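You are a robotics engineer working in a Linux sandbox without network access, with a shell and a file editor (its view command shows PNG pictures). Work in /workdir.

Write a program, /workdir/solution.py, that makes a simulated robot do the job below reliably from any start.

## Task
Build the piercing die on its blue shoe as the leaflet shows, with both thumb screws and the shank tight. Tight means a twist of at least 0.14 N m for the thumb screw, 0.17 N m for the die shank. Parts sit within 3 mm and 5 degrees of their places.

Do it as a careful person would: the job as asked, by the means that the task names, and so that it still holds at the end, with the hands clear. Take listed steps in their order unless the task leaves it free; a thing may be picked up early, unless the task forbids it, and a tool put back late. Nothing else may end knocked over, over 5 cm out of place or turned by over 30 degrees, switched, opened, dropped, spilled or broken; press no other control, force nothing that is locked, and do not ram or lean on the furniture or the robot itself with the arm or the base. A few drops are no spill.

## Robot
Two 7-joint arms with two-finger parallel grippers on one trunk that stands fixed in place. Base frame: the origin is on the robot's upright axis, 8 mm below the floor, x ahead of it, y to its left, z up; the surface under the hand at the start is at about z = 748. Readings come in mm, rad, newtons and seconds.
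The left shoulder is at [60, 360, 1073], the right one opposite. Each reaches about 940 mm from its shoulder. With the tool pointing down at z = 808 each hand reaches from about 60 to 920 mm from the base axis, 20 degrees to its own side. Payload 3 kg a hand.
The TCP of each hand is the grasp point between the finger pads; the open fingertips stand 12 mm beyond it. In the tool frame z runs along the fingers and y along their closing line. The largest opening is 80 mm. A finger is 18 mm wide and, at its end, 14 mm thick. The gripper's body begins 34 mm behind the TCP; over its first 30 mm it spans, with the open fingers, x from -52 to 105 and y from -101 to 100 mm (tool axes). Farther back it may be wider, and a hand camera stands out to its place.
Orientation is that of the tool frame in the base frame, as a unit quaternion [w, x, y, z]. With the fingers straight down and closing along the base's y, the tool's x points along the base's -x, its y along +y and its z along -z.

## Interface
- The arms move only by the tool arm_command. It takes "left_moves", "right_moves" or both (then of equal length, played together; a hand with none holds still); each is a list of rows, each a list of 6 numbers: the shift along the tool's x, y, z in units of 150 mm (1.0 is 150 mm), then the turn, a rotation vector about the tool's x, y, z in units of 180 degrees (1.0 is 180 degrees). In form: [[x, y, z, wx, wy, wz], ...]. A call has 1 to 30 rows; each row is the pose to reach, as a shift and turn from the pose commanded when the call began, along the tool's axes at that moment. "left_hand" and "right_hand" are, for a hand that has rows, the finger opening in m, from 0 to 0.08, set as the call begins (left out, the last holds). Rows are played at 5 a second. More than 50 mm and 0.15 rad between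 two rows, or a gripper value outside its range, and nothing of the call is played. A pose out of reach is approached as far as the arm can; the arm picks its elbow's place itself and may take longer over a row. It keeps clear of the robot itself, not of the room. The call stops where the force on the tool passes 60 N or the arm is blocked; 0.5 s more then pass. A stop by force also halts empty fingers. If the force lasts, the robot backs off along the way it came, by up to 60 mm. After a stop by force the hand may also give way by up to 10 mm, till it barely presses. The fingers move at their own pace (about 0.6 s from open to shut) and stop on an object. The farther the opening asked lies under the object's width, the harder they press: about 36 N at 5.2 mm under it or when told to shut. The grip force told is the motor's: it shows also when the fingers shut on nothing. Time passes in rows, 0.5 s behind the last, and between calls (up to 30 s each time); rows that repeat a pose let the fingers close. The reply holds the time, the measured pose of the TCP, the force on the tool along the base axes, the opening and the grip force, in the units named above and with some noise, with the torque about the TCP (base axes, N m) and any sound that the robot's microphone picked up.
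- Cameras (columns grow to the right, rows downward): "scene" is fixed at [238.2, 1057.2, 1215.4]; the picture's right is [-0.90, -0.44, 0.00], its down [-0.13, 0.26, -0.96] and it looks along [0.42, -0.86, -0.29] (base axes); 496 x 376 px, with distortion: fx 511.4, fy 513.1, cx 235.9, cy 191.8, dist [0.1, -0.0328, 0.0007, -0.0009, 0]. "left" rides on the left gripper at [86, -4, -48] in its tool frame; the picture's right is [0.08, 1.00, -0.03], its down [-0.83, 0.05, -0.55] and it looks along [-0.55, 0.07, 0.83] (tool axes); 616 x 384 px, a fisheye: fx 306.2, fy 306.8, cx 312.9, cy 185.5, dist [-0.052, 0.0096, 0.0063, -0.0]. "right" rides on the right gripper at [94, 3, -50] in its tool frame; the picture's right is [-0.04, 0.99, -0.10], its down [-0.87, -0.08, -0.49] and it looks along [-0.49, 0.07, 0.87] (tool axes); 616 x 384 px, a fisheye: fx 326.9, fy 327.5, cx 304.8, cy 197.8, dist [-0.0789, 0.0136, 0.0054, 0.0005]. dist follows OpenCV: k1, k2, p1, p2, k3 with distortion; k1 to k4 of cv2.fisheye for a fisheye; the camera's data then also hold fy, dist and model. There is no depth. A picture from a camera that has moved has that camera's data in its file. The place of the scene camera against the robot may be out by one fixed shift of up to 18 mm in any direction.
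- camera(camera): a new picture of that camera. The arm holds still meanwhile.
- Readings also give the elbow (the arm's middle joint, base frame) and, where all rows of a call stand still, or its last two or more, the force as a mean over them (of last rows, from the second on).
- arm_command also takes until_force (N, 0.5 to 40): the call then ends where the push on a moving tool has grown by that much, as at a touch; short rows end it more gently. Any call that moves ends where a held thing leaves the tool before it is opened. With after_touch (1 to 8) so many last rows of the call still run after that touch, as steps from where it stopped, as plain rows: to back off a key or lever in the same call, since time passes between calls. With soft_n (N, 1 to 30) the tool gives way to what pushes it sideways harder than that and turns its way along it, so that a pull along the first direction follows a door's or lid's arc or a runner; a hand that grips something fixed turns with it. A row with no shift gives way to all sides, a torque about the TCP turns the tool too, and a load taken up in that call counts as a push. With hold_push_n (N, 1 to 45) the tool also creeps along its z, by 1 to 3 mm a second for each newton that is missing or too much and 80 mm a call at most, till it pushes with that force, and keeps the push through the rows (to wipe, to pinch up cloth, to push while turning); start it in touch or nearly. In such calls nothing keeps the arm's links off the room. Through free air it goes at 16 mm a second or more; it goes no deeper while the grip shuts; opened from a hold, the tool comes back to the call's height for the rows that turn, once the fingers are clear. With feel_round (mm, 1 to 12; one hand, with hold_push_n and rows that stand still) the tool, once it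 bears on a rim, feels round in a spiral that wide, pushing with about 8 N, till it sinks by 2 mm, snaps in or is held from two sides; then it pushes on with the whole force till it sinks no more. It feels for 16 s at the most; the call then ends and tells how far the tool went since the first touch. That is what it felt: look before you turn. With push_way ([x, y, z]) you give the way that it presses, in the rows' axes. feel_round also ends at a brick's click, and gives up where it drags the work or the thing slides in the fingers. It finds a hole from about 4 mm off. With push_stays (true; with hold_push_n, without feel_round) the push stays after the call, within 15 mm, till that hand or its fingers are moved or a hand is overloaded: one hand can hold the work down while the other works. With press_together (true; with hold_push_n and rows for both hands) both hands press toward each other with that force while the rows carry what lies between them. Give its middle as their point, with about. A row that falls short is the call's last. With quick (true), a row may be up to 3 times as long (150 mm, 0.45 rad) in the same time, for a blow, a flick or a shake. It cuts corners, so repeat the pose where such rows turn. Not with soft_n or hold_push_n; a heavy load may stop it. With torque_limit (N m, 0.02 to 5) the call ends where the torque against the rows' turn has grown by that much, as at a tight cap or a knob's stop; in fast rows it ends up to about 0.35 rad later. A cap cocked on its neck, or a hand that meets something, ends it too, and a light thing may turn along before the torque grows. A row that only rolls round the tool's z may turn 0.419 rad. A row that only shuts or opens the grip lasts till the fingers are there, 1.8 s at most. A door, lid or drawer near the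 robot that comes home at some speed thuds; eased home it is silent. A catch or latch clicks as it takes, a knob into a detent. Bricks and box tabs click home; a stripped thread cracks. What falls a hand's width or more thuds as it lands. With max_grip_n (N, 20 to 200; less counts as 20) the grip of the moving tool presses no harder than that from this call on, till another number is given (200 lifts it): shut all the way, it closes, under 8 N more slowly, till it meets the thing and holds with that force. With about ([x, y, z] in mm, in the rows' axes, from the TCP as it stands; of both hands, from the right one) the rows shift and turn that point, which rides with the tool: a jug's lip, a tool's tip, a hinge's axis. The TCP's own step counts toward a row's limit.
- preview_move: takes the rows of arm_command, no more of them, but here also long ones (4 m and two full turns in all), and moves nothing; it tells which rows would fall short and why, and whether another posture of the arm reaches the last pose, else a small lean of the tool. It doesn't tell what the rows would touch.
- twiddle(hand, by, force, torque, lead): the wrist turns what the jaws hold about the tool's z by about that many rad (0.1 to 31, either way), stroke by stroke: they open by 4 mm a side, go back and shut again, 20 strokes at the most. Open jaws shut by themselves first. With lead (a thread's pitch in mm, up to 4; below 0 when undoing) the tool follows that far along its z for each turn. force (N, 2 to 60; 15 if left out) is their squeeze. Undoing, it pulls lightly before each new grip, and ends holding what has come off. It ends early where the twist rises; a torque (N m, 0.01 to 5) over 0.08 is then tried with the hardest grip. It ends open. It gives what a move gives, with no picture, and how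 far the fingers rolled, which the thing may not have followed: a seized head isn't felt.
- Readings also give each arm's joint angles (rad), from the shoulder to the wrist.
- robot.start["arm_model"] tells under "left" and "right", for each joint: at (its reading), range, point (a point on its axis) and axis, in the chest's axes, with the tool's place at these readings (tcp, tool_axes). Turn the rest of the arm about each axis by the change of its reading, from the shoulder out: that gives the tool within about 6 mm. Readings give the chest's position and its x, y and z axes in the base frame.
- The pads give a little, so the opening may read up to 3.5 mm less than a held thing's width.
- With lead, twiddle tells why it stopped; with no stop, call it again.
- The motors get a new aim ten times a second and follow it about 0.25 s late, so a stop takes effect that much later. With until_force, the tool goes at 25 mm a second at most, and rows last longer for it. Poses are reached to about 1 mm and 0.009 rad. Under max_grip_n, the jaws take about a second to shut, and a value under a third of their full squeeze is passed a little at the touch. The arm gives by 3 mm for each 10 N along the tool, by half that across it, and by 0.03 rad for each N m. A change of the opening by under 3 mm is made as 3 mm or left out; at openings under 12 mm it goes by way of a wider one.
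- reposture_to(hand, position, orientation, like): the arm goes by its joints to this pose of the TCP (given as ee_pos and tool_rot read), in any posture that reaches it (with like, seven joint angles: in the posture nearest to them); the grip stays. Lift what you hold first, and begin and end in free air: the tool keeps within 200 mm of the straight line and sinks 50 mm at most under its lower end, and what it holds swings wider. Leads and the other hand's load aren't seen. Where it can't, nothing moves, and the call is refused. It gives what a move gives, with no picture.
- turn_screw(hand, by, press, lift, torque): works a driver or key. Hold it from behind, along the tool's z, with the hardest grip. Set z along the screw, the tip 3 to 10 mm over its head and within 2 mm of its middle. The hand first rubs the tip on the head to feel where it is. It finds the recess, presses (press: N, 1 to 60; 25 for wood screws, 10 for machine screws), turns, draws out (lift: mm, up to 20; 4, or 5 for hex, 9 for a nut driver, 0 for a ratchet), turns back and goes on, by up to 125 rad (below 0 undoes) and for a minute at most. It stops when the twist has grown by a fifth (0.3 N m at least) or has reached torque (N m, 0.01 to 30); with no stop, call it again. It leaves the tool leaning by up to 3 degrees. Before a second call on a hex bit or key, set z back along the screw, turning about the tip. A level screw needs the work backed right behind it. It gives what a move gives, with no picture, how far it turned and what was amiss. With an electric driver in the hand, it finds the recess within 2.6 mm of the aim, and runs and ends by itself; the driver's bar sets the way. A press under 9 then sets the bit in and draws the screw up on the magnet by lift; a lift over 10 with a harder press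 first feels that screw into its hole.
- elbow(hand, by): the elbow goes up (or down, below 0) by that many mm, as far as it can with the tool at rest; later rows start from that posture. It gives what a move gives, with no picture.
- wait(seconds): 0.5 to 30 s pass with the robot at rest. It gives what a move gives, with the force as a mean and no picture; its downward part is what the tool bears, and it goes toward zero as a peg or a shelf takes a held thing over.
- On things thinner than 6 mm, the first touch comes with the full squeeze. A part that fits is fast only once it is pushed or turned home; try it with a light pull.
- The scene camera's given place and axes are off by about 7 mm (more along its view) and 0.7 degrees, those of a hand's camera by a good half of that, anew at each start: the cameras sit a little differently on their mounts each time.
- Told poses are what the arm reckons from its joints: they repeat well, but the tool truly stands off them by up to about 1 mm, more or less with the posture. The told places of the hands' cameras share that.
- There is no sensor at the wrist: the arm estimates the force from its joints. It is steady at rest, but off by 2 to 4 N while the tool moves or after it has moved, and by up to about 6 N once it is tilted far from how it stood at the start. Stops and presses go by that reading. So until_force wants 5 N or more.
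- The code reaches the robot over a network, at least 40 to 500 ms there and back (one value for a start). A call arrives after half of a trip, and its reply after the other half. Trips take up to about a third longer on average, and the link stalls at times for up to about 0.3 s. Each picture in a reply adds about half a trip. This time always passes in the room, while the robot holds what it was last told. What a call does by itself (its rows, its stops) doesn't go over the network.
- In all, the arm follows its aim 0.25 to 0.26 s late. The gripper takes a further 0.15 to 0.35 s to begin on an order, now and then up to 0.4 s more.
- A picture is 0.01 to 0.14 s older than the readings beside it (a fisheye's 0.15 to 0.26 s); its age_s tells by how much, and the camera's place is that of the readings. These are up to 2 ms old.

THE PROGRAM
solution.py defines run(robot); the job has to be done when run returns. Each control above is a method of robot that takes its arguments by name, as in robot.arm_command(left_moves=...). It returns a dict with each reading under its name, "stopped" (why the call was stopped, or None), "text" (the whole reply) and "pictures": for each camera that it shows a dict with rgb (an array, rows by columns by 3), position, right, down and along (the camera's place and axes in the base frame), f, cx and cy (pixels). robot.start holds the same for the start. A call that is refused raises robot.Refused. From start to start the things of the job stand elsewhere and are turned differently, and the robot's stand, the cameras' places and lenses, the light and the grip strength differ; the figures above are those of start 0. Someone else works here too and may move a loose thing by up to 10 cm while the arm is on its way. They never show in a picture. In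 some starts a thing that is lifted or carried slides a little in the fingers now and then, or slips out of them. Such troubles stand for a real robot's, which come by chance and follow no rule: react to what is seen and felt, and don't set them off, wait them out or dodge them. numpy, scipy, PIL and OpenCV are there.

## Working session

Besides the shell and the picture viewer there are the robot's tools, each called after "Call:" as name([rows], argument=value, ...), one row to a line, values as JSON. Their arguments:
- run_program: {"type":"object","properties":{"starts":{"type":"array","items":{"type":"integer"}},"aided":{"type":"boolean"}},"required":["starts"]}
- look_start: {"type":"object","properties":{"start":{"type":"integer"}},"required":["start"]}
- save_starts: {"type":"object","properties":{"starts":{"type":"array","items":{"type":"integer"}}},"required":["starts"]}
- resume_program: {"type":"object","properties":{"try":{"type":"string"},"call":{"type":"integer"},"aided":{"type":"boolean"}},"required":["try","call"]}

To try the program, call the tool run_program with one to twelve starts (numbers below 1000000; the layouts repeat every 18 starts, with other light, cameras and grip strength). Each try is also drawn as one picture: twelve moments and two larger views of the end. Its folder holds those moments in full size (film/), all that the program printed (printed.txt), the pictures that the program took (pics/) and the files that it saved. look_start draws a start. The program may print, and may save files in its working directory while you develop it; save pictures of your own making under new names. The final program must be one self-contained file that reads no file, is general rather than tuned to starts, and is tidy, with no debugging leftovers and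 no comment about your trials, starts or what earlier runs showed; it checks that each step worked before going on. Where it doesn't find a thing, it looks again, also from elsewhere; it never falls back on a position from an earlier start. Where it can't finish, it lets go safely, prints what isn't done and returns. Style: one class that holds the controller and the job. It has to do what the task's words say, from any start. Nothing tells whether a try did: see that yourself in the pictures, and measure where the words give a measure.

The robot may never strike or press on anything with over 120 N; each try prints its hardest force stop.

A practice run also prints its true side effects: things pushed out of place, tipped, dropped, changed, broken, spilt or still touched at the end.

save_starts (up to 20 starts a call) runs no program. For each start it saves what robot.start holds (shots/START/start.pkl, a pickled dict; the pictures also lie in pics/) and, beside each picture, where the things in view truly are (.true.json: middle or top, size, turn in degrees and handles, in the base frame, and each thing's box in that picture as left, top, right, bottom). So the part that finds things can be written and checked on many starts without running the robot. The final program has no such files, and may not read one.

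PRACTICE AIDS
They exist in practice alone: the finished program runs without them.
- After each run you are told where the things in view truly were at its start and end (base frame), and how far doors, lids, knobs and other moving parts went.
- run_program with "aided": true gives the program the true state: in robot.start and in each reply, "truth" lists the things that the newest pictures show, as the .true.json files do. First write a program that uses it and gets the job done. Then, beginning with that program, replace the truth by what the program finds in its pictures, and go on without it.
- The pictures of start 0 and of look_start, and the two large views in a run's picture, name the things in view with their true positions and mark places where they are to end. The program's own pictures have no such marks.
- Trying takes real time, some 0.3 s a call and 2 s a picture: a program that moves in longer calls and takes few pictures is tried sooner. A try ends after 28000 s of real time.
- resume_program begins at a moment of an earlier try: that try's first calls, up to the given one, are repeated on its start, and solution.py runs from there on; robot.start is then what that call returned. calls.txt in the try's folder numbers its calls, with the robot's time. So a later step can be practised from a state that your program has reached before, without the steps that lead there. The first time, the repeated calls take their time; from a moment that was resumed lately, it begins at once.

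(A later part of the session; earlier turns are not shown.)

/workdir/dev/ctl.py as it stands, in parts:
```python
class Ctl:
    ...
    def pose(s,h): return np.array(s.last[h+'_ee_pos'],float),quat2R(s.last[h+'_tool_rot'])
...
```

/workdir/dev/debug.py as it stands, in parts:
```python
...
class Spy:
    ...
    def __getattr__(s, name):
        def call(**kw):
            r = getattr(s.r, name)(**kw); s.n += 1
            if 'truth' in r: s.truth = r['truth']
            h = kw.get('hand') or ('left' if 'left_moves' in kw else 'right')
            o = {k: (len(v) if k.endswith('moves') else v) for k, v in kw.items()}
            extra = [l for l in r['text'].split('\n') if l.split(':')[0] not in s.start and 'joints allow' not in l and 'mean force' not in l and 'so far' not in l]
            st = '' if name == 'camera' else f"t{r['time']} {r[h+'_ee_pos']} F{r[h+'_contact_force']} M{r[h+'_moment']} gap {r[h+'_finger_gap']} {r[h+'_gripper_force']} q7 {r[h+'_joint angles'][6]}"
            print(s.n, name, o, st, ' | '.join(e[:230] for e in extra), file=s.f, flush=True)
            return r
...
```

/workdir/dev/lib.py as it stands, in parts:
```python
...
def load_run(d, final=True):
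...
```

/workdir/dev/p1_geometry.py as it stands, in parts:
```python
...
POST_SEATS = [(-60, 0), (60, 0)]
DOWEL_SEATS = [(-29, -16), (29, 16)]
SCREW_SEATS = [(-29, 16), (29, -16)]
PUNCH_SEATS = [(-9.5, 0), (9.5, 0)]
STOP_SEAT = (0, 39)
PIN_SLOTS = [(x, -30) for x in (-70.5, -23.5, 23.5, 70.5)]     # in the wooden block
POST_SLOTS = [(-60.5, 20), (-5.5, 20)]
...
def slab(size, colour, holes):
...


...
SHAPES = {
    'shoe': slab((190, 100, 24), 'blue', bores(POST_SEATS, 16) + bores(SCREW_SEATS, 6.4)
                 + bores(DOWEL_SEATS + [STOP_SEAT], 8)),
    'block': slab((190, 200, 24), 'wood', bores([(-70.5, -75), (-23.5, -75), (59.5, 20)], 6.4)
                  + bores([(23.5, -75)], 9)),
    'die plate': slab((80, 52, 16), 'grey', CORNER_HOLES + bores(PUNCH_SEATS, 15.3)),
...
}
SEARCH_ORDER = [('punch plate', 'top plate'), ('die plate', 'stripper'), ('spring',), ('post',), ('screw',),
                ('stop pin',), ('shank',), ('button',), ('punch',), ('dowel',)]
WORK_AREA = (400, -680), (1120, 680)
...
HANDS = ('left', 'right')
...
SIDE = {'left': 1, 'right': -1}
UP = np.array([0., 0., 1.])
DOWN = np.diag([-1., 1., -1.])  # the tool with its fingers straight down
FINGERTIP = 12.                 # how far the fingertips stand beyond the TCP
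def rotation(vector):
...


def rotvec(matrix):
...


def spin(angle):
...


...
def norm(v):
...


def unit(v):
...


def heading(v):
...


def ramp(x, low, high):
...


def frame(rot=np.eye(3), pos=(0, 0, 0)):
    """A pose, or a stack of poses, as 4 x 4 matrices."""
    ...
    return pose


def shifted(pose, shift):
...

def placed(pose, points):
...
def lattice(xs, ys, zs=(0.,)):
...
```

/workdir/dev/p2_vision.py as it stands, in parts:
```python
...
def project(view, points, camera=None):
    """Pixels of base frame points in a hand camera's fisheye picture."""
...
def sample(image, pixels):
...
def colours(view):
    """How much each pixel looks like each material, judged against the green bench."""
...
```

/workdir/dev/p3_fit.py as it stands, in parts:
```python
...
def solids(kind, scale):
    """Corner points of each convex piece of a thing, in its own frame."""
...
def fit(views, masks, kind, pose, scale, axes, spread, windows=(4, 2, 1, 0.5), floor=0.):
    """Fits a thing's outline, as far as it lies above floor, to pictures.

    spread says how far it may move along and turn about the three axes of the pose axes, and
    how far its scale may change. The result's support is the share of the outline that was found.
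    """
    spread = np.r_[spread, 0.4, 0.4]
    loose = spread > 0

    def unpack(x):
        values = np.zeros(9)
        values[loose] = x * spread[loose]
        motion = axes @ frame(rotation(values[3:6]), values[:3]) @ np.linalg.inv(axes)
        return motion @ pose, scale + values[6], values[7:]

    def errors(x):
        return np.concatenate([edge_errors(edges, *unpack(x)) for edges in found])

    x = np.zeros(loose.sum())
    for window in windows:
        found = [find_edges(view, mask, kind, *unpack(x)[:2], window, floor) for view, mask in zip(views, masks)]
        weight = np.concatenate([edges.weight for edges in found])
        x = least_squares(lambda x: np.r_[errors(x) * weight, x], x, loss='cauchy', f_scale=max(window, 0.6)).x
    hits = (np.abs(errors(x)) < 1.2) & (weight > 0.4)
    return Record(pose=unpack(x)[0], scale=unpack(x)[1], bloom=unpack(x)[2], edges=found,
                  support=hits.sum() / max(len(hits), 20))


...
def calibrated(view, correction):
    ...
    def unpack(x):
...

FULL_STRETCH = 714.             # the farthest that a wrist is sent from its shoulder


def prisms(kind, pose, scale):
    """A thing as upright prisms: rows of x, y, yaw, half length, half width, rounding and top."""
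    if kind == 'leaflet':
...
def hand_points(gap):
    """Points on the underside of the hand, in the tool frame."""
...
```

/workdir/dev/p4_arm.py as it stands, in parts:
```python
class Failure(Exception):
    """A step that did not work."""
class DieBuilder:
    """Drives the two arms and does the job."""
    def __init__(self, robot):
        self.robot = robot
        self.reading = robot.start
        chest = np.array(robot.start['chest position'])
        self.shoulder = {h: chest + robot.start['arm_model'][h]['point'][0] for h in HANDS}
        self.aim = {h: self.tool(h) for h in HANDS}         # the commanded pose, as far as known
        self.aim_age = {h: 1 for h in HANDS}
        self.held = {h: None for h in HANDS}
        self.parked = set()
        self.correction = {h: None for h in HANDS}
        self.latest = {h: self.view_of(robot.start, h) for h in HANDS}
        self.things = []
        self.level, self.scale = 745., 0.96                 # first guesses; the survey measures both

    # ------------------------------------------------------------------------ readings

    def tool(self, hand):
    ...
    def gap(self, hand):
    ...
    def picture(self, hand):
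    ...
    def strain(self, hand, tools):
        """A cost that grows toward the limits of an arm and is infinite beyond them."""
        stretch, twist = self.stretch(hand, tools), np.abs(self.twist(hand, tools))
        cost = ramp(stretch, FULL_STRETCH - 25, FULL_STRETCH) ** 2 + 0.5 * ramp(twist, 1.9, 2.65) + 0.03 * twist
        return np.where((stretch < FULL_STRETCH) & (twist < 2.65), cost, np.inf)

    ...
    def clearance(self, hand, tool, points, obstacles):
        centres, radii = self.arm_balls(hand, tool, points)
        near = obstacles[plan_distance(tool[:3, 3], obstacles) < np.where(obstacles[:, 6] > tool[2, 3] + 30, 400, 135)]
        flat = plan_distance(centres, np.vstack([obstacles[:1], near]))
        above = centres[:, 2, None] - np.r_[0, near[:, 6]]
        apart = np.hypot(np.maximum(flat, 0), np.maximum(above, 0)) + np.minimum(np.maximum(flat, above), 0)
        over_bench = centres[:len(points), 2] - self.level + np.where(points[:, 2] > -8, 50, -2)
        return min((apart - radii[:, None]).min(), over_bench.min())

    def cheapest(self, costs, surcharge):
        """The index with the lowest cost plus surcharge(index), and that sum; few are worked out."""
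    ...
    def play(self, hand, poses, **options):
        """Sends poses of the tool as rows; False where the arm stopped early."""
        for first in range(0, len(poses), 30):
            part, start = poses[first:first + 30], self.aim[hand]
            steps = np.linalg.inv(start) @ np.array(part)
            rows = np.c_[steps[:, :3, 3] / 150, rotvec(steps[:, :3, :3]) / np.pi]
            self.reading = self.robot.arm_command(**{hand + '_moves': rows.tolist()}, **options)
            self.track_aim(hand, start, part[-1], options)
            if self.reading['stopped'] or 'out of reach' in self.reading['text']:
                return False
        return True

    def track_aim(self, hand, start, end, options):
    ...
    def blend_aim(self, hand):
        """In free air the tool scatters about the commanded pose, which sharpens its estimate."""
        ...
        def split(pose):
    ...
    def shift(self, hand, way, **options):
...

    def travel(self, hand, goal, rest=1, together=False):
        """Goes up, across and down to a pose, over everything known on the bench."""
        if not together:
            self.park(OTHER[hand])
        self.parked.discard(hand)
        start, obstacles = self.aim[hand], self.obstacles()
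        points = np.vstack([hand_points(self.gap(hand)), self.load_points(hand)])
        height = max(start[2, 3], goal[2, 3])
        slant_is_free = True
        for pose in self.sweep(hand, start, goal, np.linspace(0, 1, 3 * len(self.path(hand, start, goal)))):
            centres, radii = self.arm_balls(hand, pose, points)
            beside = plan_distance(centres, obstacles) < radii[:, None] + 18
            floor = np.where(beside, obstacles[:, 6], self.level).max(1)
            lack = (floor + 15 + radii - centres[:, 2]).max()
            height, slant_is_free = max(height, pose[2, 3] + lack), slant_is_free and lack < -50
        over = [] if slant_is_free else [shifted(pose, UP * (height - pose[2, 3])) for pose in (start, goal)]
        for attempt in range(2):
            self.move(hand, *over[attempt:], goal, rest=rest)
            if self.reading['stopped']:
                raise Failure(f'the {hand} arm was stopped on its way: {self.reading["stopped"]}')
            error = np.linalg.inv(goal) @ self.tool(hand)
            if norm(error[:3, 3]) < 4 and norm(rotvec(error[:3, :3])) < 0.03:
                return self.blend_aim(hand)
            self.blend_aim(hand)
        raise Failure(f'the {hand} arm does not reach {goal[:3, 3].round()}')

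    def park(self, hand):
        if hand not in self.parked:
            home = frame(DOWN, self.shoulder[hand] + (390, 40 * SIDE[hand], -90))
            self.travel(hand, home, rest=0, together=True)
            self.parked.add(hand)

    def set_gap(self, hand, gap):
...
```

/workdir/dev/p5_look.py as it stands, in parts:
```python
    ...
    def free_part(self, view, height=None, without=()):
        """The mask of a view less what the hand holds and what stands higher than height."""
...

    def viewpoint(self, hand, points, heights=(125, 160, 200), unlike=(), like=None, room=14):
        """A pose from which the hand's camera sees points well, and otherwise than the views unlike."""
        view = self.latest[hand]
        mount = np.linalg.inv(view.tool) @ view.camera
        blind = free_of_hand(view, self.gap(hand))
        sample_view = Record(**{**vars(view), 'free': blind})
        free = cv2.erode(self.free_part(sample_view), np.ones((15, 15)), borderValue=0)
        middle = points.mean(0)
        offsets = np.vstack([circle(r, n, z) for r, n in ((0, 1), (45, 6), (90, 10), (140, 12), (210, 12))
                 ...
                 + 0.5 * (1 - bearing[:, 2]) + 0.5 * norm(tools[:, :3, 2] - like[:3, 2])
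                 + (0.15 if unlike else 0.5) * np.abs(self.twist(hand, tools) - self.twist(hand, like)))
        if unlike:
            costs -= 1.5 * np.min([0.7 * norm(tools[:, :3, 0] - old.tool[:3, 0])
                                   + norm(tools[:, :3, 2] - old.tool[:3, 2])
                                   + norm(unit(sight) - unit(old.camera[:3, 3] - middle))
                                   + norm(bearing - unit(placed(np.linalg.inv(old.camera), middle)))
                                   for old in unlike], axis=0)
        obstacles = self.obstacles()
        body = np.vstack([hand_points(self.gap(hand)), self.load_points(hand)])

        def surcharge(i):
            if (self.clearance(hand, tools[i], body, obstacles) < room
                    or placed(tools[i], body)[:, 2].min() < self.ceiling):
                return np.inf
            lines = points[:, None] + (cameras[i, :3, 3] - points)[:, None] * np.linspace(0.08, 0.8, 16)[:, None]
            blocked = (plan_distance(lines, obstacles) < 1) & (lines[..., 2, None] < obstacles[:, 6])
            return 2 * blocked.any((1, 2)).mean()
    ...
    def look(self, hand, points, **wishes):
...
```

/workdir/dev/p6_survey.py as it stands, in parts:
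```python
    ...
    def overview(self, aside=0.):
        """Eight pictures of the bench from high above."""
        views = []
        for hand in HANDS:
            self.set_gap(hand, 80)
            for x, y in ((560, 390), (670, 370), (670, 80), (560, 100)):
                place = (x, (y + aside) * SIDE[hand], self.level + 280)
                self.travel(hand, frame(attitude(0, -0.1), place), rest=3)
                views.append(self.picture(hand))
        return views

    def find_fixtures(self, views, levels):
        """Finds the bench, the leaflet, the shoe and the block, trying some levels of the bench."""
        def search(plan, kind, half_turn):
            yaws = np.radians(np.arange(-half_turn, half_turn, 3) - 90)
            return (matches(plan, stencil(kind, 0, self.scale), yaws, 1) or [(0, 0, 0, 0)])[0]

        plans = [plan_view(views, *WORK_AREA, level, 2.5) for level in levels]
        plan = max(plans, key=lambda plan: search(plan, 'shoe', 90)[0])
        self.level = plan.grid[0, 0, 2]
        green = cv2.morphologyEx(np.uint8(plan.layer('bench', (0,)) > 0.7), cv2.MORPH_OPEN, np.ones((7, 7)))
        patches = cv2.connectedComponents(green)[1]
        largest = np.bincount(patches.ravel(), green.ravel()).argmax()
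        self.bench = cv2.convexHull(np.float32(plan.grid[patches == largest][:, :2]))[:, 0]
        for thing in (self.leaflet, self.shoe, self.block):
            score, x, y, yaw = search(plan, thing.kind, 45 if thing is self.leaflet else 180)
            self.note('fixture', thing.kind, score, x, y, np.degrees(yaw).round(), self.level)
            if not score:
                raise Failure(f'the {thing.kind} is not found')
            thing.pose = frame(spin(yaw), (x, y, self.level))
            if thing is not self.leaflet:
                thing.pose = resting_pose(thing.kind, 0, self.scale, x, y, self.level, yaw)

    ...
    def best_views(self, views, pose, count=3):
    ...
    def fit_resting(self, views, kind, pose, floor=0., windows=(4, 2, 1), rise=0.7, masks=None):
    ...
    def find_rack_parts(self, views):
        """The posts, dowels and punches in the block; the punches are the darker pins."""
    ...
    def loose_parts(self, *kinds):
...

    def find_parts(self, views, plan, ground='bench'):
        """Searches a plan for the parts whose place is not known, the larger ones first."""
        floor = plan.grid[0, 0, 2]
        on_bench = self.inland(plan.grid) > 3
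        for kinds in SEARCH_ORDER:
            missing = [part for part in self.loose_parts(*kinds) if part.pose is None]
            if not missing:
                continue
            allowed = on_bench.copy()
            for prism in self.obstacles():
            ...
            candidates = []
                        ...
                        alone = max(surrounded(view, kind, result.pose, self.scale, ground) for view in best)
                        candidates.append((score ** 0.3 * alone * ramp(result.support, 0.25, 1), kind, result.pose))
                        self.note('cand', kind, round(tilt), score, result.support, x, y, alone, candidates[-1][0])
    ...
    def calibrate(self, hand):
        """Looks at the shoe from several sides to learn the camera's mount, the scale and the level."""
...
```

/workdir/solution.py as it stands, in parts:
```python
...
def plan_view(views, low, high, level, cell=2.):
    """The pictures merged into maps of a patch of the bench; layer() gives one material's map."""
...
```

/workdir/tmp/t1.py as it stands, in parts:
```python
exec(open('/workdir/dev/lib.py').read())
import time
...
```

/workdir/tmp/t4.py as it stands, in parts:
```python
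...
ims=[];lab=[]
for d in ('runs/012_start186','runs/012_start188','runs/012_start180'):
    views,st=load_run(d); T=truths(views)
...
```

```bash
cd /workdir; python - <<'EOF'
s=open('dev/p1_geometry.py').read()
s=s.replace("SEARCH_ORDER =","""
# The leaflet's steps: the part, its seats and the slab that they are measured from; then, over
# that slab, the height of the seated part's top, the height at which its foot meets the guiding
# hole or pin, and how far short of its seat the fingers may have to let go of it.
STEPS = [
    ('dowel', DOWEL_SEATS, 'shoe', 27, 0, 0),
    ('die plate', [(0, 0)], 'shoe', 16, 27, 0),
    ('button', PUNCH_SEATS, 'die plate', 0, 0, 9),
    ('stop pin', [STOP_SEAT], 'shoe', 20, 0, 3),
    ('stripper', [(0, 0)], 'die plate', 11, 11, 3),
    ('screw', SCREW_SEATS, 'stripper', 17, 0, 12),
    ('post', POST_SEATS, 'shoe', 98, 0, 0),
    ('spring', POST_SEATS, 'shoe', 64, 98, 8),
    ('punch plate', [(0, 0)], 'shoe', 78, 98, 0),
    ('punch', PUNCH_SEATS, 'punch plate', 0, 0, 12),
    ('top plate', [(0, 0)], 'punch plate', 12, 20, 2),
    ('shank', [(0, 0)], 'top plate', 40, 0, 5),
]
SEARCH_ORDER =""")
open('dev/p1_geometry.py','w').write(s)

s=open('dev/p3_fit.py').read()
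s+='''

def grip_width(kind, scale):
    shape = SHAPES[kind]
    return scale * (2 * shape.radius if shape.round else shape.size[1])


def grips(kind, scale):
    """Ways to hold a part: poses of the tool in its frame, how poor each is, and its slant."""
    shape = SHAPES[kind]
    if shape.round:
        slants, asides = np.arange(-150, 151, 7.5), np.arange(-12, 13, 1.5)
        depths = np.r_[np.arange(-9, 12, 1.5), np.arange(12, shape.length / 2, 8)]
        thick = min(b for _, b, r, _ in shape.steps if r == shape.radius)
        flank = lattice([0], [0], np.arange(thick + 0.25, 0, 0.5)) * scale
    else:
        slants, asides = np.arange(-45, 46, 7.5), np.array([-40, -20, 0, 20, 40])
        depths = np.arange(-9, shape.length - 10, 0.5)
        flank = lattice(np.arange(0.5, shape.size[0]) - shape.size[0] / 2, [0], -np.arange(0.5, shape.length)) * scale
    table = lattice(np.radians(slants), asides, depths)
    tools = frame(rotation(np.outer(table[:, 0], (0, -1, 0))) @ DOWN, table[:, [1, 0, 2]] * (1, 0, -1))

    def in_tool(points):
        return np.einsum('nij,nmi->nmj', tools[:, :3, :3], points - tools[:, None, :3, 3])

    x, _, z = np.moveaxis(in_tool(flank), 2, 0)
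    edge = np.minimum(9 - np.abs(x), np.minimum(FINGERTIP - z, z + 7))
    contact = ramp(edge, -0.5, 1.5).sum(1) * (0.5 if shape.round else 0.07) + 1e-6
    costs = 8 / contact + np.abs(table[:, 0]) + 0.03 * np.abs(table[:, 1]) + 0.005 * np.abs(table[:, 2])
    usable = (contact > 3) & (in_tool(np.vstack(solids(kind, scale)))[..., 2].min(1) > -30)
    return tools[usable], costs[usable], table[usable, 0]


def symmetries(kind):
    """The turns about its axis that leave a part as it is."""
    return frame(spin(np.radians(np.arange(0, 360, 10 if SHAPES[kind].round else 180))))
'''
open('dev/p3_fit.py','w').write(s)

s=open('dev/p4_arm.py').read()
s=s.replace("""        self.things = []
""","""        self.seats = [Record(kind=kind, place=place, base=base, top=top, meet=meet, short=short, part=None)
                      for kind, places, base, top, meet, short in STEPS for place in places]
        self.parts = [Record(kind=seat.kind, pose=None, floor=None, seat=None, grip=None) for seat in self.seats]
        self.shoe, self.block, self.leaflet = (Record(kind=kind, pose=None) for kind in ('shoe', 'block', 'leaflet'))
        self.things = [self.shoe, self.block, self.leaflet, *self.parts]
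        self.bench = None                                   # the corners of its outline
""")
s=s.replace("# first guesses; the survey measures both\n","# first guesses; the survey measures both\n        self.ceiling = self.level + 140                     # the hands stay above it while parts are unknown\n")
s=s.replace("""            if self.reading['stopped'] or 'out of reach' in self.reading['text']:
                return False
        return True
""","""            self.check_hold(hand)
            if self.reading['stopped'] or 'out of reach' in self.reading['text']:
                return False
        return True

    def check_hold(self, hand):
        part = self.held[hand]
        if part is not None and self.gap(hand) < max(grip_width(part.kind, self.scale) - 6, 2):
            self.held[hand], part.pose = None, None
            raise Failure(f'the {part.kind} slipped out of the fingers')
""")
open('dev/p4_arm.py','w').write(s)

s=open('dev/p6_survey.py').read()
s+='''
    def survey(self):
        views = self.overview()
        self.find_fixtures(views, self.level + np.array([-12, -2, 8]))
        for hand in HANDS[::-1]:
            self.calibrate(hand)
        for view in views:
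            view.camera = calibrated(view, self.correction[view.hand])
        measured = self.shoe.pose
        self.find_fixtures(views, [self.level])
        self.shoe.pose = measured
        self.find_rack_parts(views)
        self.find_parts(views, plan_view(views, *WORK_AREA, self.level))
        self.ceiling = self.level + 35
'''
s=s.replace("candidates.append((score ** 0.3 * alone * ramp(result.support, 0.25, 1), kind, result.pose))","merit = score ** 0.3 * alone * ramp(result.support, 0.25, 1) * (1 - tilt / 10)\n                        candidates.append((merit, kind, result.pose))")
open('dev/p6_survey.py','w').write(s)
EOF
cat > dev/p7_grip.py <<'EOF'

    # ------------------------------------------------------------------------ choosing a grip

    def fingertip_height(self, tools, gap):
        corners = lattice((-9, 9), (-gap / 2 - 14, gap / 2 + 14), (-7, FINGERTIP))
        return tools[..., 2, 3] + (tools[..., 2, :3] @ corners.T).min(-1)

    def plan(self, part, start, goal, hands=HANDS):
        """The best hand and grip that serve both ends of a move; each end has a pose and a floor."""
        tools, costs, slants = grips(part.kind, self.scale)
        turns = symmetries(part.kind)
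        width = grip_width(part.kind, self.scale)
        obstacles = self.obstacles([part])
        bodies = hand_points(width + PICK_OPENING), hand_points(width + RELEASE_OPENING)
        ends = np.array([end.pose @ turns @ tools[:, None] for end in (start, goal)])
        fits = np.array([self.fingertip_height(poses, width) > end.floor + 1 for end, poses in zip((start, goal), ends)])
        fits &= (np.abs(ends[..., 2, 1]) < 0.1) & (ends[..., 2, 2] < -0.3)
        usable = np.flatnonzero(fits.any(2).all(0))
        usable = usable[np.argsort(costs[usable])]
        chosen = [i for slant in set(slants[usable]) for i in usable[slants[usable] == slant][:GRIPS_PER_SLANT]]
        best = None
        for hand in hands if chosen else ():
            strains = np.where(fits[:, chosen], self.strain(hand, ends[:, chosen]), np.inf)

            def with_room(end, i):
                def crowding(turn):
                    room = self.clearance(hand, ends[end, chosen[i], turn], bodies[end], obstacles)
                    return 1.5 * (1 - ramp(room, 1, 9)) ** 2 if room > 1 else np.inf

                return self.cheapest(strains[end, i], crowding)

            least = strains.min(2).sum(0)
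            i, cost = self.cheapest(costs[chosen] + least, lambda i: with_room(0, i)[1] + with_room(1, i)[1] - least[i])
            if i is not None and (best is None or cost < best.cost):
                pick, place = (ends[end, chosen[i], with_room(end, i)[0]] for end in (0, 1))
                best = Record(hand=hand, pick=pick, place=place, cost=cost)
        return best

    # ------------------------------------------------------------------------ picking

    def landmarks(self, thing):
        """Points of a thing that a picture of it should show."""
        points = placed(thing.pose, np.vstack(solids(thing.kind, self.scale)))[::3]
        return points[points[:, 2] > points[:, 2].max() - 30]

    def stereo(self, hand, points, like=None, heights=(100, 125, 155, 190)):
        first = self.look(hand, points, heights=heights, like=like)
        return [first, self.look(hand, points, heights=heights, like=like, beside=first)]

    def inspect(self, hand, part, like=None):
        """Measures a loose part from close by; it is taken for lost where it is not seen."""
        views = self.stereo(hand, self.landmarks(part), like)
        if not self.in_rack(part):
            middle, part.pose = part.pose[:2, 3], None
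            self.find_parts(views, plan_view(views, middle - 110, middle + 110, part.floor, 1.5), [part])
        if part.pose is None:
            raise Failure(f'the {part.kind} is no longer where it was')
        self.confirm(part, views, (3, 1.5, 0.7, 0.4))
        return views

    def in_rack(self, part):
        return part.pose[2, 2] > 0.9 and part.pose[2, 3] - SHAPES[part.kind].length * self.scale < part.floor - 8

    def confirm(self, part, views, windows):
        masks = [self.free_part(view, part.pose[2, 3], [part]) for view in views]
        result = self.fit_resting(views, part.kind, part.pose, part.floor - 1, windows, 1.5, masks)
        self.note('confirm', part.kind, result.support, np.array(result.supports), result.pose[:3, 3], result.pose[:3, 3] - part.pose[:3, 3])
        part.pose = result.pose
        if result.support < 0.45 or result.supports[-1] < 0.35:
            part.pose = None
            raise Failure(f'the {part.kind} is no longer where it was')

    def close_in(self, hand, point, target, heights):
        """Lowers a point of the tool in stages toward a target, taking out the sideways error."""
        for height in heights:
            if not self.shift(hand, target + height * UP - placed(self.tool(hand), point), step=12, rest=2, until_force=10):
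                raise Failure(f'the {hand} hand met something {self.tool(hand)[:3, 3].round()}')
            self.note('  stage', height, placed(self.tool(hand), point) - target, self.force(hand))

    def pick(self, part, goal):
        """Takes a part with a grip that suits its goal and lifts it clear; gives the plan."""
        plan = self.plan(part, part, goal)
        views = self.inspect(plan.hand, part, plan.pick)
        plan = self.plan(part, part, goal, [plan.hand])
        if plan is None:
            raise Failure(f'no grip serves the {part.kind} as it lies')
        hand, width = plan.hand, grip_width(part.kind, self.scale)
        part.grip = np.linalg.inv(plan.pick) @ part.pose
        self.note('plan', part.kind, hand, plan.cost, part.grip[:3, 3], plan.pick[:3, 2], plan.place[:3, 2])
        rise = self.landmarks(part)[:, 2].max() - self.fingertip_height(plan.pick, width)
        self.travel(hand, shifted(plan.pick, (rise + 25) * UP), rest=3)
        self.confirm(part, views + [self.picture(hand)], (1.5, 0.7, 0.4))
        self.set_gap(hand, width + PICK_OPENING)
        self.close_in(hand, part.grip[:3, 3], part.pose[:3, 3], (rise + 3, 2.5, 0))
        part.grip[[0, 2], 3] = (np.linalg.inv(self.tool(hand)) @ part.pose)[[0, 2], 3]
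        self.set_gap(hand, 0)
        self.note('grip', self.gap(hand), width, part.grip[:3, 3], self.force(hand))
        if not width - 4 < self.gap(hand) < width + 1:
            self.release(hand, width + PICK_OPENING, rise + 25)
            raise Failure(f'the fingers did not get the {part.kind}')
        self.held[hand] = part
        self.shift(hand, 35 * UP, step=8)
        self.note('lifted', self.gap(hand), self.force(hand))
        return plan

    def release(self, hand, gap, rise):
        self.held[hand] = None
        self.set_gap(hand, gap)
        self.shift(hand, rise * UP, step=15)
        self.set_gap(hand, 80)

    def measure_grip(self, hand, view):
        """Corrects how the held part sits in the fingers by a picture."""
        part = self.held[hand]
        result = fit([view], [view.free], part.kind, view.tool @ part.grip, self.scale, view.tool,
                     (0.5, 0.5, 0.3, 0.005, 0.01, 0.005, 0), (3, 1.5, 0.7, 0.4))
        grip = np.linalg.inv(view.tool) @ result.pose
        foot = -UP * SHAPES[part.kind].length * self.scale
        self.note('in hand', part.kind, result.support, len(result.edges[0].points), grip[:3, 3] - part.grip[:3, 3], np.degrees(rotvec(grip[:3, :3] @ part.grip[:3, :3].T)), 'foot', placed(grip, foot) - placed(part.grip, foot))
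        return grip

    # ------------------------------------------------------------------------ fitting parts

    def base_of(self, seat):
        return next(thing for thing in self.things if thing.kind == seat.base)

    def seat_pose(self, seat, above=0.):
        return self.base_of(seat).pose @ frame(pos=np.r_[seat.place, seat.top + above] * self.scale)

    def goal_of(self, seat):
        return Record(pose=self.seat_pose(seat, seat.short), floor=self.base_of(seat).pose[2, 3])

    def measure_slab(self, slab, views, windows=(4, 2, 1, 0.5)):
        """Measures a slab of the die; all that is built moves along with it."""
        masks = [self.free_part(view, slab.pose[2, 3]) for view in views]
        result = self.fit_resting(views, slab.kind, slab.pose, 0, windows, 2, masks)
        self.note('slab', slab.kind, result.support, result.pose[:3, 3], result.pose[:3, 3] - slab.pose[:3, 3], np.degrees(heading(result.pose[:3, 1])))
        if result.support < 0.5:
            raise Failure(f'the {slab.kind} is not seen in its place')
        motion = result.pose @ np.linalg.inv(slab.pose)
        for thing in (self.shoe, *(seat.part for seat in self.seats if seat.part)):
            thing.pose = motion @ thing.pose

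    def push(self, hand, force, rows=6, **options):
        way = self.aim[hand][:3, :3].T @ -UP
        self.play(hand, [self.aim[hand]] * rows, hold_push_n=force, push_way=way.tolist(), **options)

    def insert(self, part, seat, plan):
        hand, base = plan.hand, self.base_of(seat)
        length = SHAPES[part.kind].length * self.scale
        travel = (seat.meet - seat.top) * self.scale + length
        views = self.stereo(hand, placed(base.pose, SHAPES[base.kind].holes * (1.1, 1.1, 0)), plan.place, (110, 140, 175, 210, 250))
        self.measure_slab(base, views)

        def foot():
            return placed(part.grip, -length * UP)

        def home():
            return self.seat_pose(seat)[:3, 3] - length * UP

        def left_over():
            return placed(self.tool(hand), foot())[2] - home()[2]

        self.travel(hand, shifted(plan.place, home() + (travel + 20) * UP - placed(plan.place, foot())), rest=3)
        view = self.picture(hand)
        self.measure_slab(base, views + [view], (1, 0.5))
        self.measure_grip(hand, view)
        self.close_in(hand, foot(), home(), (travel + 9, travel + 3))
        self.picture(hand)
        limit = max(left_over() - self.fingertip_height(self.tool(hand), self.gap(hand)) + base.pose[2, 3] + 1.5, -6)
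        if part.kind == 'spring': limit = 6
        self.shift(hand, (limit - left_over()) * UP, step=2, until_force=8)
        self.note('touch', part.kind, 'left', left_over(), 'of', travel, 'limit', limit, placed(self.tool(hand), foot()) - home(), self.force(hand))
        if left_over() > travel - 2.5:
            self.push(hand, 12, 3, feel_round=3)
            self.note('felt', left_over(), placed(self.tool(hand), foot()) - home(), self.force(hand))
        if left_over() > limit + 1.5:
            self.shift(hand, (limit - left_over()) * UP, step=2, until_force=15)
            self.note('pushed', left_over(), placed(self.tool(hand), foot()) - home(), self.force(hand))
        if limit < 0 and part.kind in ('dowel', 'post', 'die plate', 'stop pin'):
            for force in (15, 30):
                self.push(hand, force, 10)
                self.note('pressed', force, left_over(), placed(self.tool(hand), foot()) - home(), self.force(hand))
            self.measure_grip(hand, self.picture(hand))
        part.seat, seat.part, part.pose = seat, part, self.seat_pose(seat)
        self.release(hand, grip_width(part.kind, self.scale) + RELEASE_OPENING, 40)
        views = self.stereo(hand, self.landmarks(part))
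        self.measure_slab(base if SHAPES[part.kind].round else self.shoe, views)
        masks = [self.free_part(view, part.pose[2, 3], [part]) for view in views]
        result = self.fit_resting(views, part.kind, part.pose, base.pose[2, 3] - 1, (6, 4, 2, 1, 0.5), 6, masks)
        self.note('SEATED', part.kind, result.support, result.pose[:3, 3] - part.pose[:3, 3], [t['foot_top_z'][1] - base.pose[2, 3] for t in self.robot.truth or [] if norm(np.array(t['centre'][:2]) - part.pose[:2, 3]) < 3])
EOF
python - <<'EOF'
s=open('/workdir/dev/p3_fit.py').read()
s=s.replace("FULL_STRETCH = 714.             # the farthest that a wrist is sent from its shoulder\n","""FULL_STRETCH = 714.             # the farthest that a wrist is sent from its shoulder
PICK_OPENING = 14.              # how much wider than a part the fingers come down on it
RELEASE_OPENING = 8.
GRIPS_PER_SLANT = 8
""")
s=s.replace("""    return Record(pose=unpack(x)[0], scale=unpack(x)[1], bloom=unpack(x)[2], edges=found,
                  support=hits.sum() / max(len(hits), 20))""","""    by_view = np.split(hits, np.cumsum([len(edges.weight) for edges in found])[:-1])
    return Record(pose=unpack(x)[0], scale=unpack(x)[1], edges=found, support=hits.sum() / max(len(hits), 20),
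                  supports=[(some.sum() + 3) / (len(some) + 6) for some in by_view])""")
open('/workdir/dev/p3_fit.py','w').write(s)
s=open('/workdir/dev/p6_survey.py').read()
s=s.replace("def find_parts(self, views, plan, ground='bench'):","def find_parts(self, views, plan, parts, ground='bench'):")
s=s.replace("missing = [part for part in self.loose_parts(*kinds) if part.pose is None]","missing = [part for part in parts if part.kind in kinds and part.pose is None]")
s=s.replace("plan_view(views, *WORK_AREA, self.level))","plan_view(views, *WORK_AREA, self.level), self.parts)")
open('/workdir/dev/p6_survey.py','w').write(s)
s=open('/workdir/dev/p5_look.py').read()
s=s.replace("unlike=(), like=None, room=14):","unlike=(), like=None, beside=None, room=14):")
s=s.replace("""        obstacles = self.obstacles()
        body =""","""        if beside is not None:
            costs += 4 * np.maximum(0.65 - norm(unit(sight) - unit(beside.camera[:3, 3] - middle)), 0)
        obstacles = self.obstacles()
        body =""")
open('/workdir/dev/p5_look.py','w').write(s)
s=open('/workdir/dev/p4_arm.py').read()
s=s.replace("""        over_bench = centres[:len(points), 2] - self.level + np.where(points[:, 2] > -8, 50, -2)
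        return min((apart - radii[:, None]).min(), over_bench.min())""","""        apart += np.clip(4 * above, 0, 6) * np.r_[points[:, 2] > 0, np.zeros(6)][:, None]   # fingertips may pass low
        over_bench = centres[:, 2] - radii - self.level + np.r_[np.where(points[:, 2] > -8, 50, 0), np.zeros(6)]
        return min((apart - radii[:, None]).min(), over_bench.min())""")
open('/workdir/dev/p4_arm.py','w').write(s)
s=open('/workdir/dev/debug.py').read()
s+='''
def _checkpoint(self, name):
    import os; os.makedirs('c', exist_ok=True)
    state = {k: x for k, x in vars(self).items() if k not in ('robot', 'latest')}
    pickle.dump((self.robot.n, state), open(f'c/{self.robot.n:04d}.pkl', 'wb'))
    self.note('CHECKPOINT', name)
DieBuilder.checkpoint = _checkpoint
def _restore(robot, blob):
    import base64, zlib
    n, state = pickle.loads(zlib.decompress(base64.b64decode(blob)))
    b = DieBuilder.__new__(DieBuilder); vars(b).update(state)
    b.robot = Spy(robot); b.robot.n = n; b.robot.start = state['reading']; b.latest = {}
    for h in HANDS: b.picture(h)
    return b
RESUME = None
'''
s=s.replace("if 'truth' in r: s.truth = r['truth']","if 'truth' in r: s.truth = r['truth']\n            if isinstance(s.truth, dict): s.truth = s.truth.get('things')")
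open('/workdir/dev/debug.py','w').write(s)
EOF
cat > dev/t_job.py <<'EOF'

def run(robot):
    b = _restore(robot, RESUME) if RESUME else DieBuilder(Spy(robot))
    try:
        if not RESUME: b.survey()
        for seat in b.seats:
            if seat.part: continue
            b.checkpoint(seat.kind)
            plans = [(b.plan(p, p, b.goal_of(seat)), p) for p in b.loose_parts(seat.kind) if p.pose is not None]
            plans = [(x.cost, i, p) for i, (x, p) in enumerate(plans) if x]
            if not plans: b.note('NO PLAN', seat.kind); continue
            part = min(plans)[2]
            b.insert(part, seat, b.pick(part, b.goal_of(seat)))
    except Exception:
        b.note(traceback.format_exc())
EOF
cat > build.sh <<'EOF'
#!/bin/sh
# usage: build.sh test_file [run_dir call]
cd /workdir && cat dev/p[1-9]*.py dev/debug.py dev/$1 > solution.py
if [ -n "$2" ]; then python -c "
import base64,zlib,sys
print('RESUME =',base64.b64encode(zlib.compress(open('runs/$2/c/%04d.pkl'%$3,'rb').read())))" >> solution.py; fi
python -m py_compile solution.py && wc -l solution.py
EOF
./build.sh t_job.py; head -3 runs/013_start188/calls.txt | cut -c1-200; tail -2 runs/013_start188/calls.txt | cut -c1-100; tail -2 runs/013_start188/trace.txt | cut -c1-200
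```

```text
1295 solution.py
1 1.3 s arm_command
2 3.5 s arm_command
3 6.2 s arm_command
120 297.3 s arm_command
121 297.4 s camera
120 arm_command {'left_moves': 24} t297.3 [658.6, 315.2, 818.5] F[-0.9, 0.7, 0.3] M[-0.08, -0.19, 0.03] gap 79.9 0.2 q7 -1.206 
121 camera {'camera': 'left'}  taken
```

Call:
run_program(starts=[181], aided=true)

```text
start 181: the program ran to its end; ended at 85 s after 46 calls; force stops 0; side effects: none; picture: runs/014_start181/film.png
truly, at the start (base frame, mm): dowel pin middle [693.0, 12.0, 753.0], turned 164.0 degrees; guide post middle [747.0, 32.0, 789.0], turned 11.0 degrees; dowel pin middle [681.0, -30.0, 753.0], turned -98.0 degrees; guide post middle [733.0, -17.0, 789.0], turned 0.0 degrees; die plate middle [850.0, -179.0, 738.0], turned 147.0 degrees; die button middle [628.0, 136.0, 738.0], turned 67.0 degrees; die button middle [634.0, -167.0, 738.0], turned -4.0 degrees; stripper plate middle [586.0, -283.0, 735.0], turned 47.0 degrees; lift spring middle [671.0, -387.0, 760.0], turned -88.0 degrees; lift spring middle [822.0, -297.0, 760.0], turned -89.0 degrees; punch plate middle [791.0, -408.0, 737.0], turned 61.0 degrees; headed punch middle [705.0, 54.0, 755.0], turned -94.0 degrees; headed punch middle [668.0, -72.0, 755.0], turned 7.0 degrees; top plate middle [586.0, -547.0, 736.0], turned -127.0 degrees; stop pin middle [602.0, 120.0, 748.0], turned 174.0 degrees; thumb screw middle [501.0, -271.0, 740.0], turned 48.0 degrees
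truly, at the end (base frame, mm): dowel pin middle [693.0, 12.0, 753.0], turned 164.0 degrees; guide post middle [747.0, 32.0, 789.0], turned 11.0 degrees; dowel pin middle [681.0, -30.0, 753.0], turned -98.0 degrees; guide post middle [733.0, -17.0, 789.0], turned 0.0 degrees; die plate middle [850.0, -179.0, 738.0], turned 147.0 degrees; die button middle [628.0, 136.0, 738.0], turned 67.0 degrees; die button middle [634.0, -167.0, 738.0], turned -4.0 degrees; stripper plate middle [586.0, -283.0, 735.0], turned 47.0 degrees; lift spring middle [671.0, -387.0, 760.0], turned -88.0 degrees; lift spring middle [822.0, -297.0, 760.0], turned -89.0 degrees; punch plate middle [791.0, -408.0, 737.0], turned 61.0 degrees; headed punch middle [705.0, 54.0, 755.0], turned -94.0 degrees; headed punch middle [668.0, -72.0, 755.0], turned 7.0 degrees; top plate middle [586.0, -547.0, 736.0], turned -127.0 degrees; stop pin middle [602.0, 120.0, 748.0], turned 174.0 degrees; thumb screw middle [501.0, -271.0, 740.0], turned 48.0 degrees
```

```bash
cd /workdir; d=$(ls -d runs/* | tail -1); grep -v " cand \| fixture" $d/log.txt | cut -c1-190 | tail -120
```

```text
[32 t51 r50] calibrated right [-4.29 -2.43 -6.53] [-0.31 -0.02 -0.17] [ 715.78 -242.92  752.99] -177.743 0.927 730.748
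[46 t85 r76] Traceback (most recent call last):
  File "solution.py", line 1285, in run
    if not RESUME: b.survey()
                   ~~~~~~~~^^
  File "solution.py", line 1029, in survey
    self.calibrate(hand)
    ~~~~~~~~~~~~~~^^^^^^
  File "solution.py", line 1012, in calibrate
    view = self.look(hand, placed(self.shoe.pose, points), heights=(170, 200, 235), unlike=views, room=25)
  File "solution.py", line 897, in look
    self.travel(hand, self.viewpoint(hand, points, **wishes), rest=3)
    ~~~~~~~~~~~^^^^^^^^^^^^^^^^^^^^^^^^^^^^^^^^^^^^^^^^^^^^^^^^^^^^^^
  File "solution.py", line 821, in travel
    raise Failure(f'the {hand} arm does not reach {goal[:3, 3].round()}')
<run_path>.Failure: the left arm does not reach [ 571. -266.  906.]
```

```bash
cd /workdir; tail -8 runs/014_start181/trace.txt | cut -c1-600
```

```text
39 camera {'camera': 'left'}  taken
40 arm_command {'left_moves': 30} t75.9 [639.5, -200.5, 908.1] F[0.2, 0.2, 1.0] M[0.12, 0.11, -0.06] gap 80.1 0.2 q7 1.501 
41 arm_command {'left_moves': 2} t76.9 [639.5, -200.4, 908.2] F[0.1, 0.3, 1.3] M[0.13, 0.09, -0.05] gap 80.1 0.1 q7 1.501 
42 camera {'camera': 'left'}  taken
43 arm_command {'left_moves': 11} t79.9 [638.9, -180.1, 903.3] F[1.2, 1.1, 2.1] M[-0.42, 0.37, 0.1] gap 80.1 0.1 q7 1.51 
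44 camera {'camera': 'left'}  taken
45 arm_command {'left_moves': 29} t84.7 [587.7, -245.6, 906.0] F[1.2, 1.1, -0.3] M[-0.32, 0.24, -0.23] gap 80.1 0.1 q7 -0.778 left hand out of reach, approached as far as the arm can: row 20 (row 20: the arm would meet the other arm; short by 2.0 mm and 0.07 rad)
46 arm_command {'left_moves': 11} t85.4 [587.6, -245.7, 906.0] F[1.2, 1.1, -0.2] M[-0.35, 0.23, -0.25] gap 80.1 0.0 q7 -0.777 left hand out of reach, approached as far as the arm can: row 1 (row 1: the arm would meet the other arm; short by 2.0 mm and 0.052 rad)
```

```bash
cd /workdir; python - <<'EOF'
s=open('dev/p4_arm.py').read()
s=s.replace("home = frame(DOWN, self.shoulder[hand] + (390, 40 * SIDE[hand], -90))","home = frame(DOWN, self.shoulder[hand] + (350, 210 * SIDE[hand], -50))")
s=s.replace("""                return self.blend_aim(hand)
            self.blend_aim(hand)
        raise Failure(f'the {hand} arm does not reach {goal[:3, 3].round()}')
""","""                return True
        self.unreached[hand].append(goal)
        return False

    def reach(self, hand, goal):
        if not self.travel(hand, goal):
            raise Failure(f'the {hand} arm does not reach {goal[:3, 3].round()}')
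""")
s=s.replace("""            error = np.linalg.inv(goal) @ self.tool(hand)
""","""            self.blend_aim(hand)
            error = np.linalg.inv(goal) @ self.tool(hand)
""")
s=s.replace("def travel(self, hand, goal, rest=1, together=False):","def travel(self, hand, goal, rest=3, together=False):")
s=s.replace('over everything known on the bench."""','over everything known; False where it falls short."""')
s=s.replace("        self.parked = set()\n","        self.parked = set()\n        self.unreached = {h: [] for h in HANDS}\n")
s=s.replace("""        return np.where((stretch < FULL_STRETCH) & (twist < 2.65), cost, np.inf)""","""        for pose in self.unreached[hand]:
            alike = (norm(tools[..., :3, 3] - pose[:3, 3]) < 100) & (norm(tools[..., :3, 0] - pose[:3, 0]) < 0.5)
            cost = cost + 3 * alike
        return np.where((stretch < FULL_STRETCH) & (twist < 2.65), cost, np.inf)""")
open('dev/p4_arm.py','w').write(s)
s=open('dev/p5_look.py').read()
s=s.replace("""        self.travel(hand, self.viewpoint(hand, points, **wishes), rest=3)
""","""        for _ in range(3):
            if self.travel(hand, self.viewpoint(hand, points, **wishes)):
                break
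""")
open('dev/p5_look.py','w').write(s)
s=open('dev/p7_grip.py').read()
s=s.replace("self.travel(hand, shifted(plan.pick, (rise + 25) * UP), rest=3)","self.reach(hand, shifted(plan.pick, (rise + 25) * UP))")
s=s.replace("self.travel(hand, shifted(plan.place, home() + (travel + 20) * UP - placed(plan.place, foot())), rest=3)","self.reach(hand, shifted(plan.place, home() + (travel + 20) * UP - placed(plan.place, foot())))")
open('dev/p7_grip.py','w').write(s)
s=open('dev/p6_survey.py').read()
s=s.replace("place), rest=3)","place))")
s=s.replace("""        self.shoe.pose = measured
""","""        self.shoe.pose = max((measured @ turn for turn in symmetries('shoe')), key=label_brightness)
""")
s=s.replace("""    def survey(self):
""","""    def survey(self):
        def label_brightness(pose):
            points = placed(pose, LABEL * self.scale)
            return sum(sample(view.colours['light'], project(view, points)[None]).mean()
                       for view in self.best_views(views, pose))

""")
s=s.replace("45 if thing is self.leaflet else 180)","half_turn)").replace("for thing in (self.leaflet, self.shoe, self.block):","for thing, half_turn in ((self.leaflet, 45), (self.shoe, 90), (self.block, 180)):")
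open('dev/p6_survey.py','w').write(s)
s=open('dev/p1_geometry.py').read()
s=s.replace("PIN_SLOTS =","LABEL = np.array([(x, -37, 0) for x in range(-24, 25, 2)])      # marks the front of the shoe\nPIN_SLOTS =")
open('dev/p1_geometry.py','w').write(s)
exec(open('/workdir/dev/lib.py').read())
views,st=load_run('runs/012_start188')
v=views[5]
for y in range(-48,-24,2): print(y, sample(v.colours['light'],project(v,placed(st.shoe.pose,LABEL*(1,0,0)+(0,y,0)))[None]).mean().round(2),end='; ')
EOF
./build.sh t_job.py
```

```text
-48 0.46; -46 0.67; -44 0.34; -42 0.27; -40 0.25; -38 0.67; -36 0.33; -34 -0.14; -32 -0.11; -30 -0.11; -28 -0.11; -26 -0.11; 1312 solution.py
```

Call:
run_program(starts=[181], aided=true)

```text
start 181: the program ran to its end; ended at 132 s after 57 calls; force stops 0; side effects: none; picture: runs/015_start181/film.png
truly, at the start (base frame, mm): dowel pin middle [693.0, 12.0, 753.0], turned 164.0 degrees; guide post middle [747.0, 32.0, 789.0], turned 11.0 degrees; dowel pin middle [681.0, -30.0, 753.0], turned -98.0 degrees; guide post middle [733.0, -17.0, 789.0], turned 0.0 degrees; die plate middle [850.0, -179.0, 738.0], turned 147.0 degrees; die button middle [628.0, 136.0, 738.0], turned 67.0 degrees; die button middle [634.0, -167.0, 738.0], turned -4.0 degrees; stripper plate middle [586.0, -283.0, 735.0], turned 47.0 degrees; lift spring middle [671.0, -387.0, 760.0], turned -88.0 degrees; lift spring middle [822.0, -297.0, 760.0], turned -89.0 degrees; punch plate middle [791.0, -408.0, 737.0], turned 61.0 degrees; headed punch middle [705.0, 54.0, 755.0], turned -94.0 degrees; headed punch middle [668.0, -72.0, 755.0], turned 7.0 degrees; top plate middle [586.0, -547.0, 736.0], turned -127.0 degrees; stop pin middle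 [602.0, 120.0, 748.0], turned 174.0 degrees; thumb screw middle [501.0, -271.0, 740.0], turned 48.0 degrees
truly, at the end (base frame, mm): dowel pin middle [693.0, 12.0, 753.0], turned 164.0 degrees; guide post middle [747.0, 32.0, 789.0], turned 11.0 degrees; dowel pin middle [681.0, -30.0, 753.0], turned -98.0 degrees; guide post middle [733.0, -17.0, 789.0], turned 0.0 degrees; die plate middle [850.0, -179.0, 738.0], turned 147.0 degrees; die button middle [628.0, 136.0, 738.0], turned 67.0 degrees; die button middle [634.0, -167.0, 738.0], turned -4.0 degrees; stripper plate middle [586.0, -283.0, 735.0], turned 47.0 degrees; lift spring middle [671.0, -387.0, 760.0], turned -88.0 degrees; lift spring middle [822.0, -297.0, 760.0], turned -89.0 degrees; punch plate middle [791.0, -408.0, 737.0], turned 61.0 degrees; headed punch middle [705.0, 54.0, 755.0], turned -94.0 degrees; headed punch middle [668.0, -72.0, 755.0], turned 7.0 degrees; top plate middle [586.0, -547.0, 736.0], turned -127.0 degrees; stop pin middle [602.0, 120.0, 748.0], turned 174.0 degrees; thumb screw middle [501.0, -271.0, 740.0], turned 48.0 degrees
```

```bash
cd /workdir; d=$(ls -d runs/* | tail -1); grep -v " cand \| fixture" $d/log.txt | cut -c1-190 | tail -120
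```

```text
[36 t66 r56] calibrated right [-4.41 -2.46 -6.31] [-0.19 -0.01 -0.23] [ 715.81 -242.98  752.1 ] 2.324 0.928 729.822
[52 t105 r81] calibrated left [-0.27 -1.68  1.2 ] [ 0.11 -0.1   0.05] [ 715.65 -243.67  752.61] 2.204 0.929 730.317
[52 t105 r84] pins [-0.9  -0.87 -0.28 -0.27]
[52 t105 r85] found punch plate 0.959 [ 790.5  -407.78  743.27] 1.000
[52 t105 r85] found top plate 0.875 [ 585.78 -547.31  741.28] 1.000
[52 t105 r87] found stripper 0.970 [ 585.81 -283.78  740.56] 1.000
[52 t105 r87] found die plate 0.945 [ 849.82 -179.04  744.29] 1.000
[52 t105 r87] found spring 0.693 [ 669.56 -387.15  790.27] 1.000
[52 t105 r87] found spring 0.667 [ 821.86 -297.4   789.8 ] 1.000
[52 t105 r88] found screw 0.581 [ 485.48 -288.15  740.43] 0.000
[52 t105 r88] found screw 0.579 [ 521.54 -487.23  739.88] 0.000
[52 t105 r89] found stop pin 0.592 [601.13 119.64 766.12] 1.000
[52 t105 r90] found shank 0.536 [584.69 -99.2  740.89] 0.000
[52 t105 r91] found button 0.755 [ 633.69 -166.96  744.99] 1.000
[52 t105 r91] found button 0.633 [627.7  135.67 744.98] 1.000
[52 t105 r91] CHECKPOINT dowel
[57 t132 r107] Traceback (most recent call last):
  File "solution.py", line 1310, in run
    b.insert(part, seat, b.pick(part, b.goal_of(seat)))
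                         ~~~~~~^^^^^^^^^^^^^^^^^^^^^^^
  File "solution.py", line 1137, in pick
    views = self.inspect(plan.hand, part, plan.pick)
  File "solution.py", line 1112, in inspect
    self.confirm(part, views, (3, 1.5, 0.7, 0.4))
    ~~~~~~~~~~~~^^^^^^^^^^^^^^^^^^^^^^^^^^^^^^^^^
  File "solution.py", line 1119, in confirm
    masks = [self.free_part(view, part.pose[2, 3], [part]) for view in views]
             ~~~~~~~~~~~~~~^^^^^^^^^^^^^^^^^^^^^^^^^^^^^^^
  File "solution.py", line 853, in free_part
    ring = (rim(half_x, half_y, 30)[:, None] + circle(rounding, 8)).reshape(-1, 3)
            ~~~^^^^^^^^^^^^^^^^^^^^
  File "solution.py", line 163, in rim
    return np.vstack([lattice(span(-half_x, half_x, step), (-half_y, half_y), [z]),
           ~~~~~~~~~^^^^^^^^^^^^^^^^^^^^^^^^^^^^^^^^^^^^^^^^^^^^^^^^^^^^^^^^^^^^^^^
                      lattice((-half_x, half_x), span(-half_y, half_y, step)[1:-1], [z])])
                      ^^^^^^^^^^^^^^^^^^^^^^^^^^^^^^^^^^^^^^^^^^^^^^^^^^^^^^^^^^^^^^^^^^^^
    return _nx.concatenate(arrs, 0, dtype=dtype, casting=casting)
           ~~~~~~~~~~~~~~~^^^^^^^^^^^^^^^^^^^^^^^^^^^^^^^^^^^^^^^
ValueError: all the input array dimensions except for the concatenation axis must match exactly, but along dimension 1, the array at index 0 has size 3 and the array at index 1 has size 0
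```

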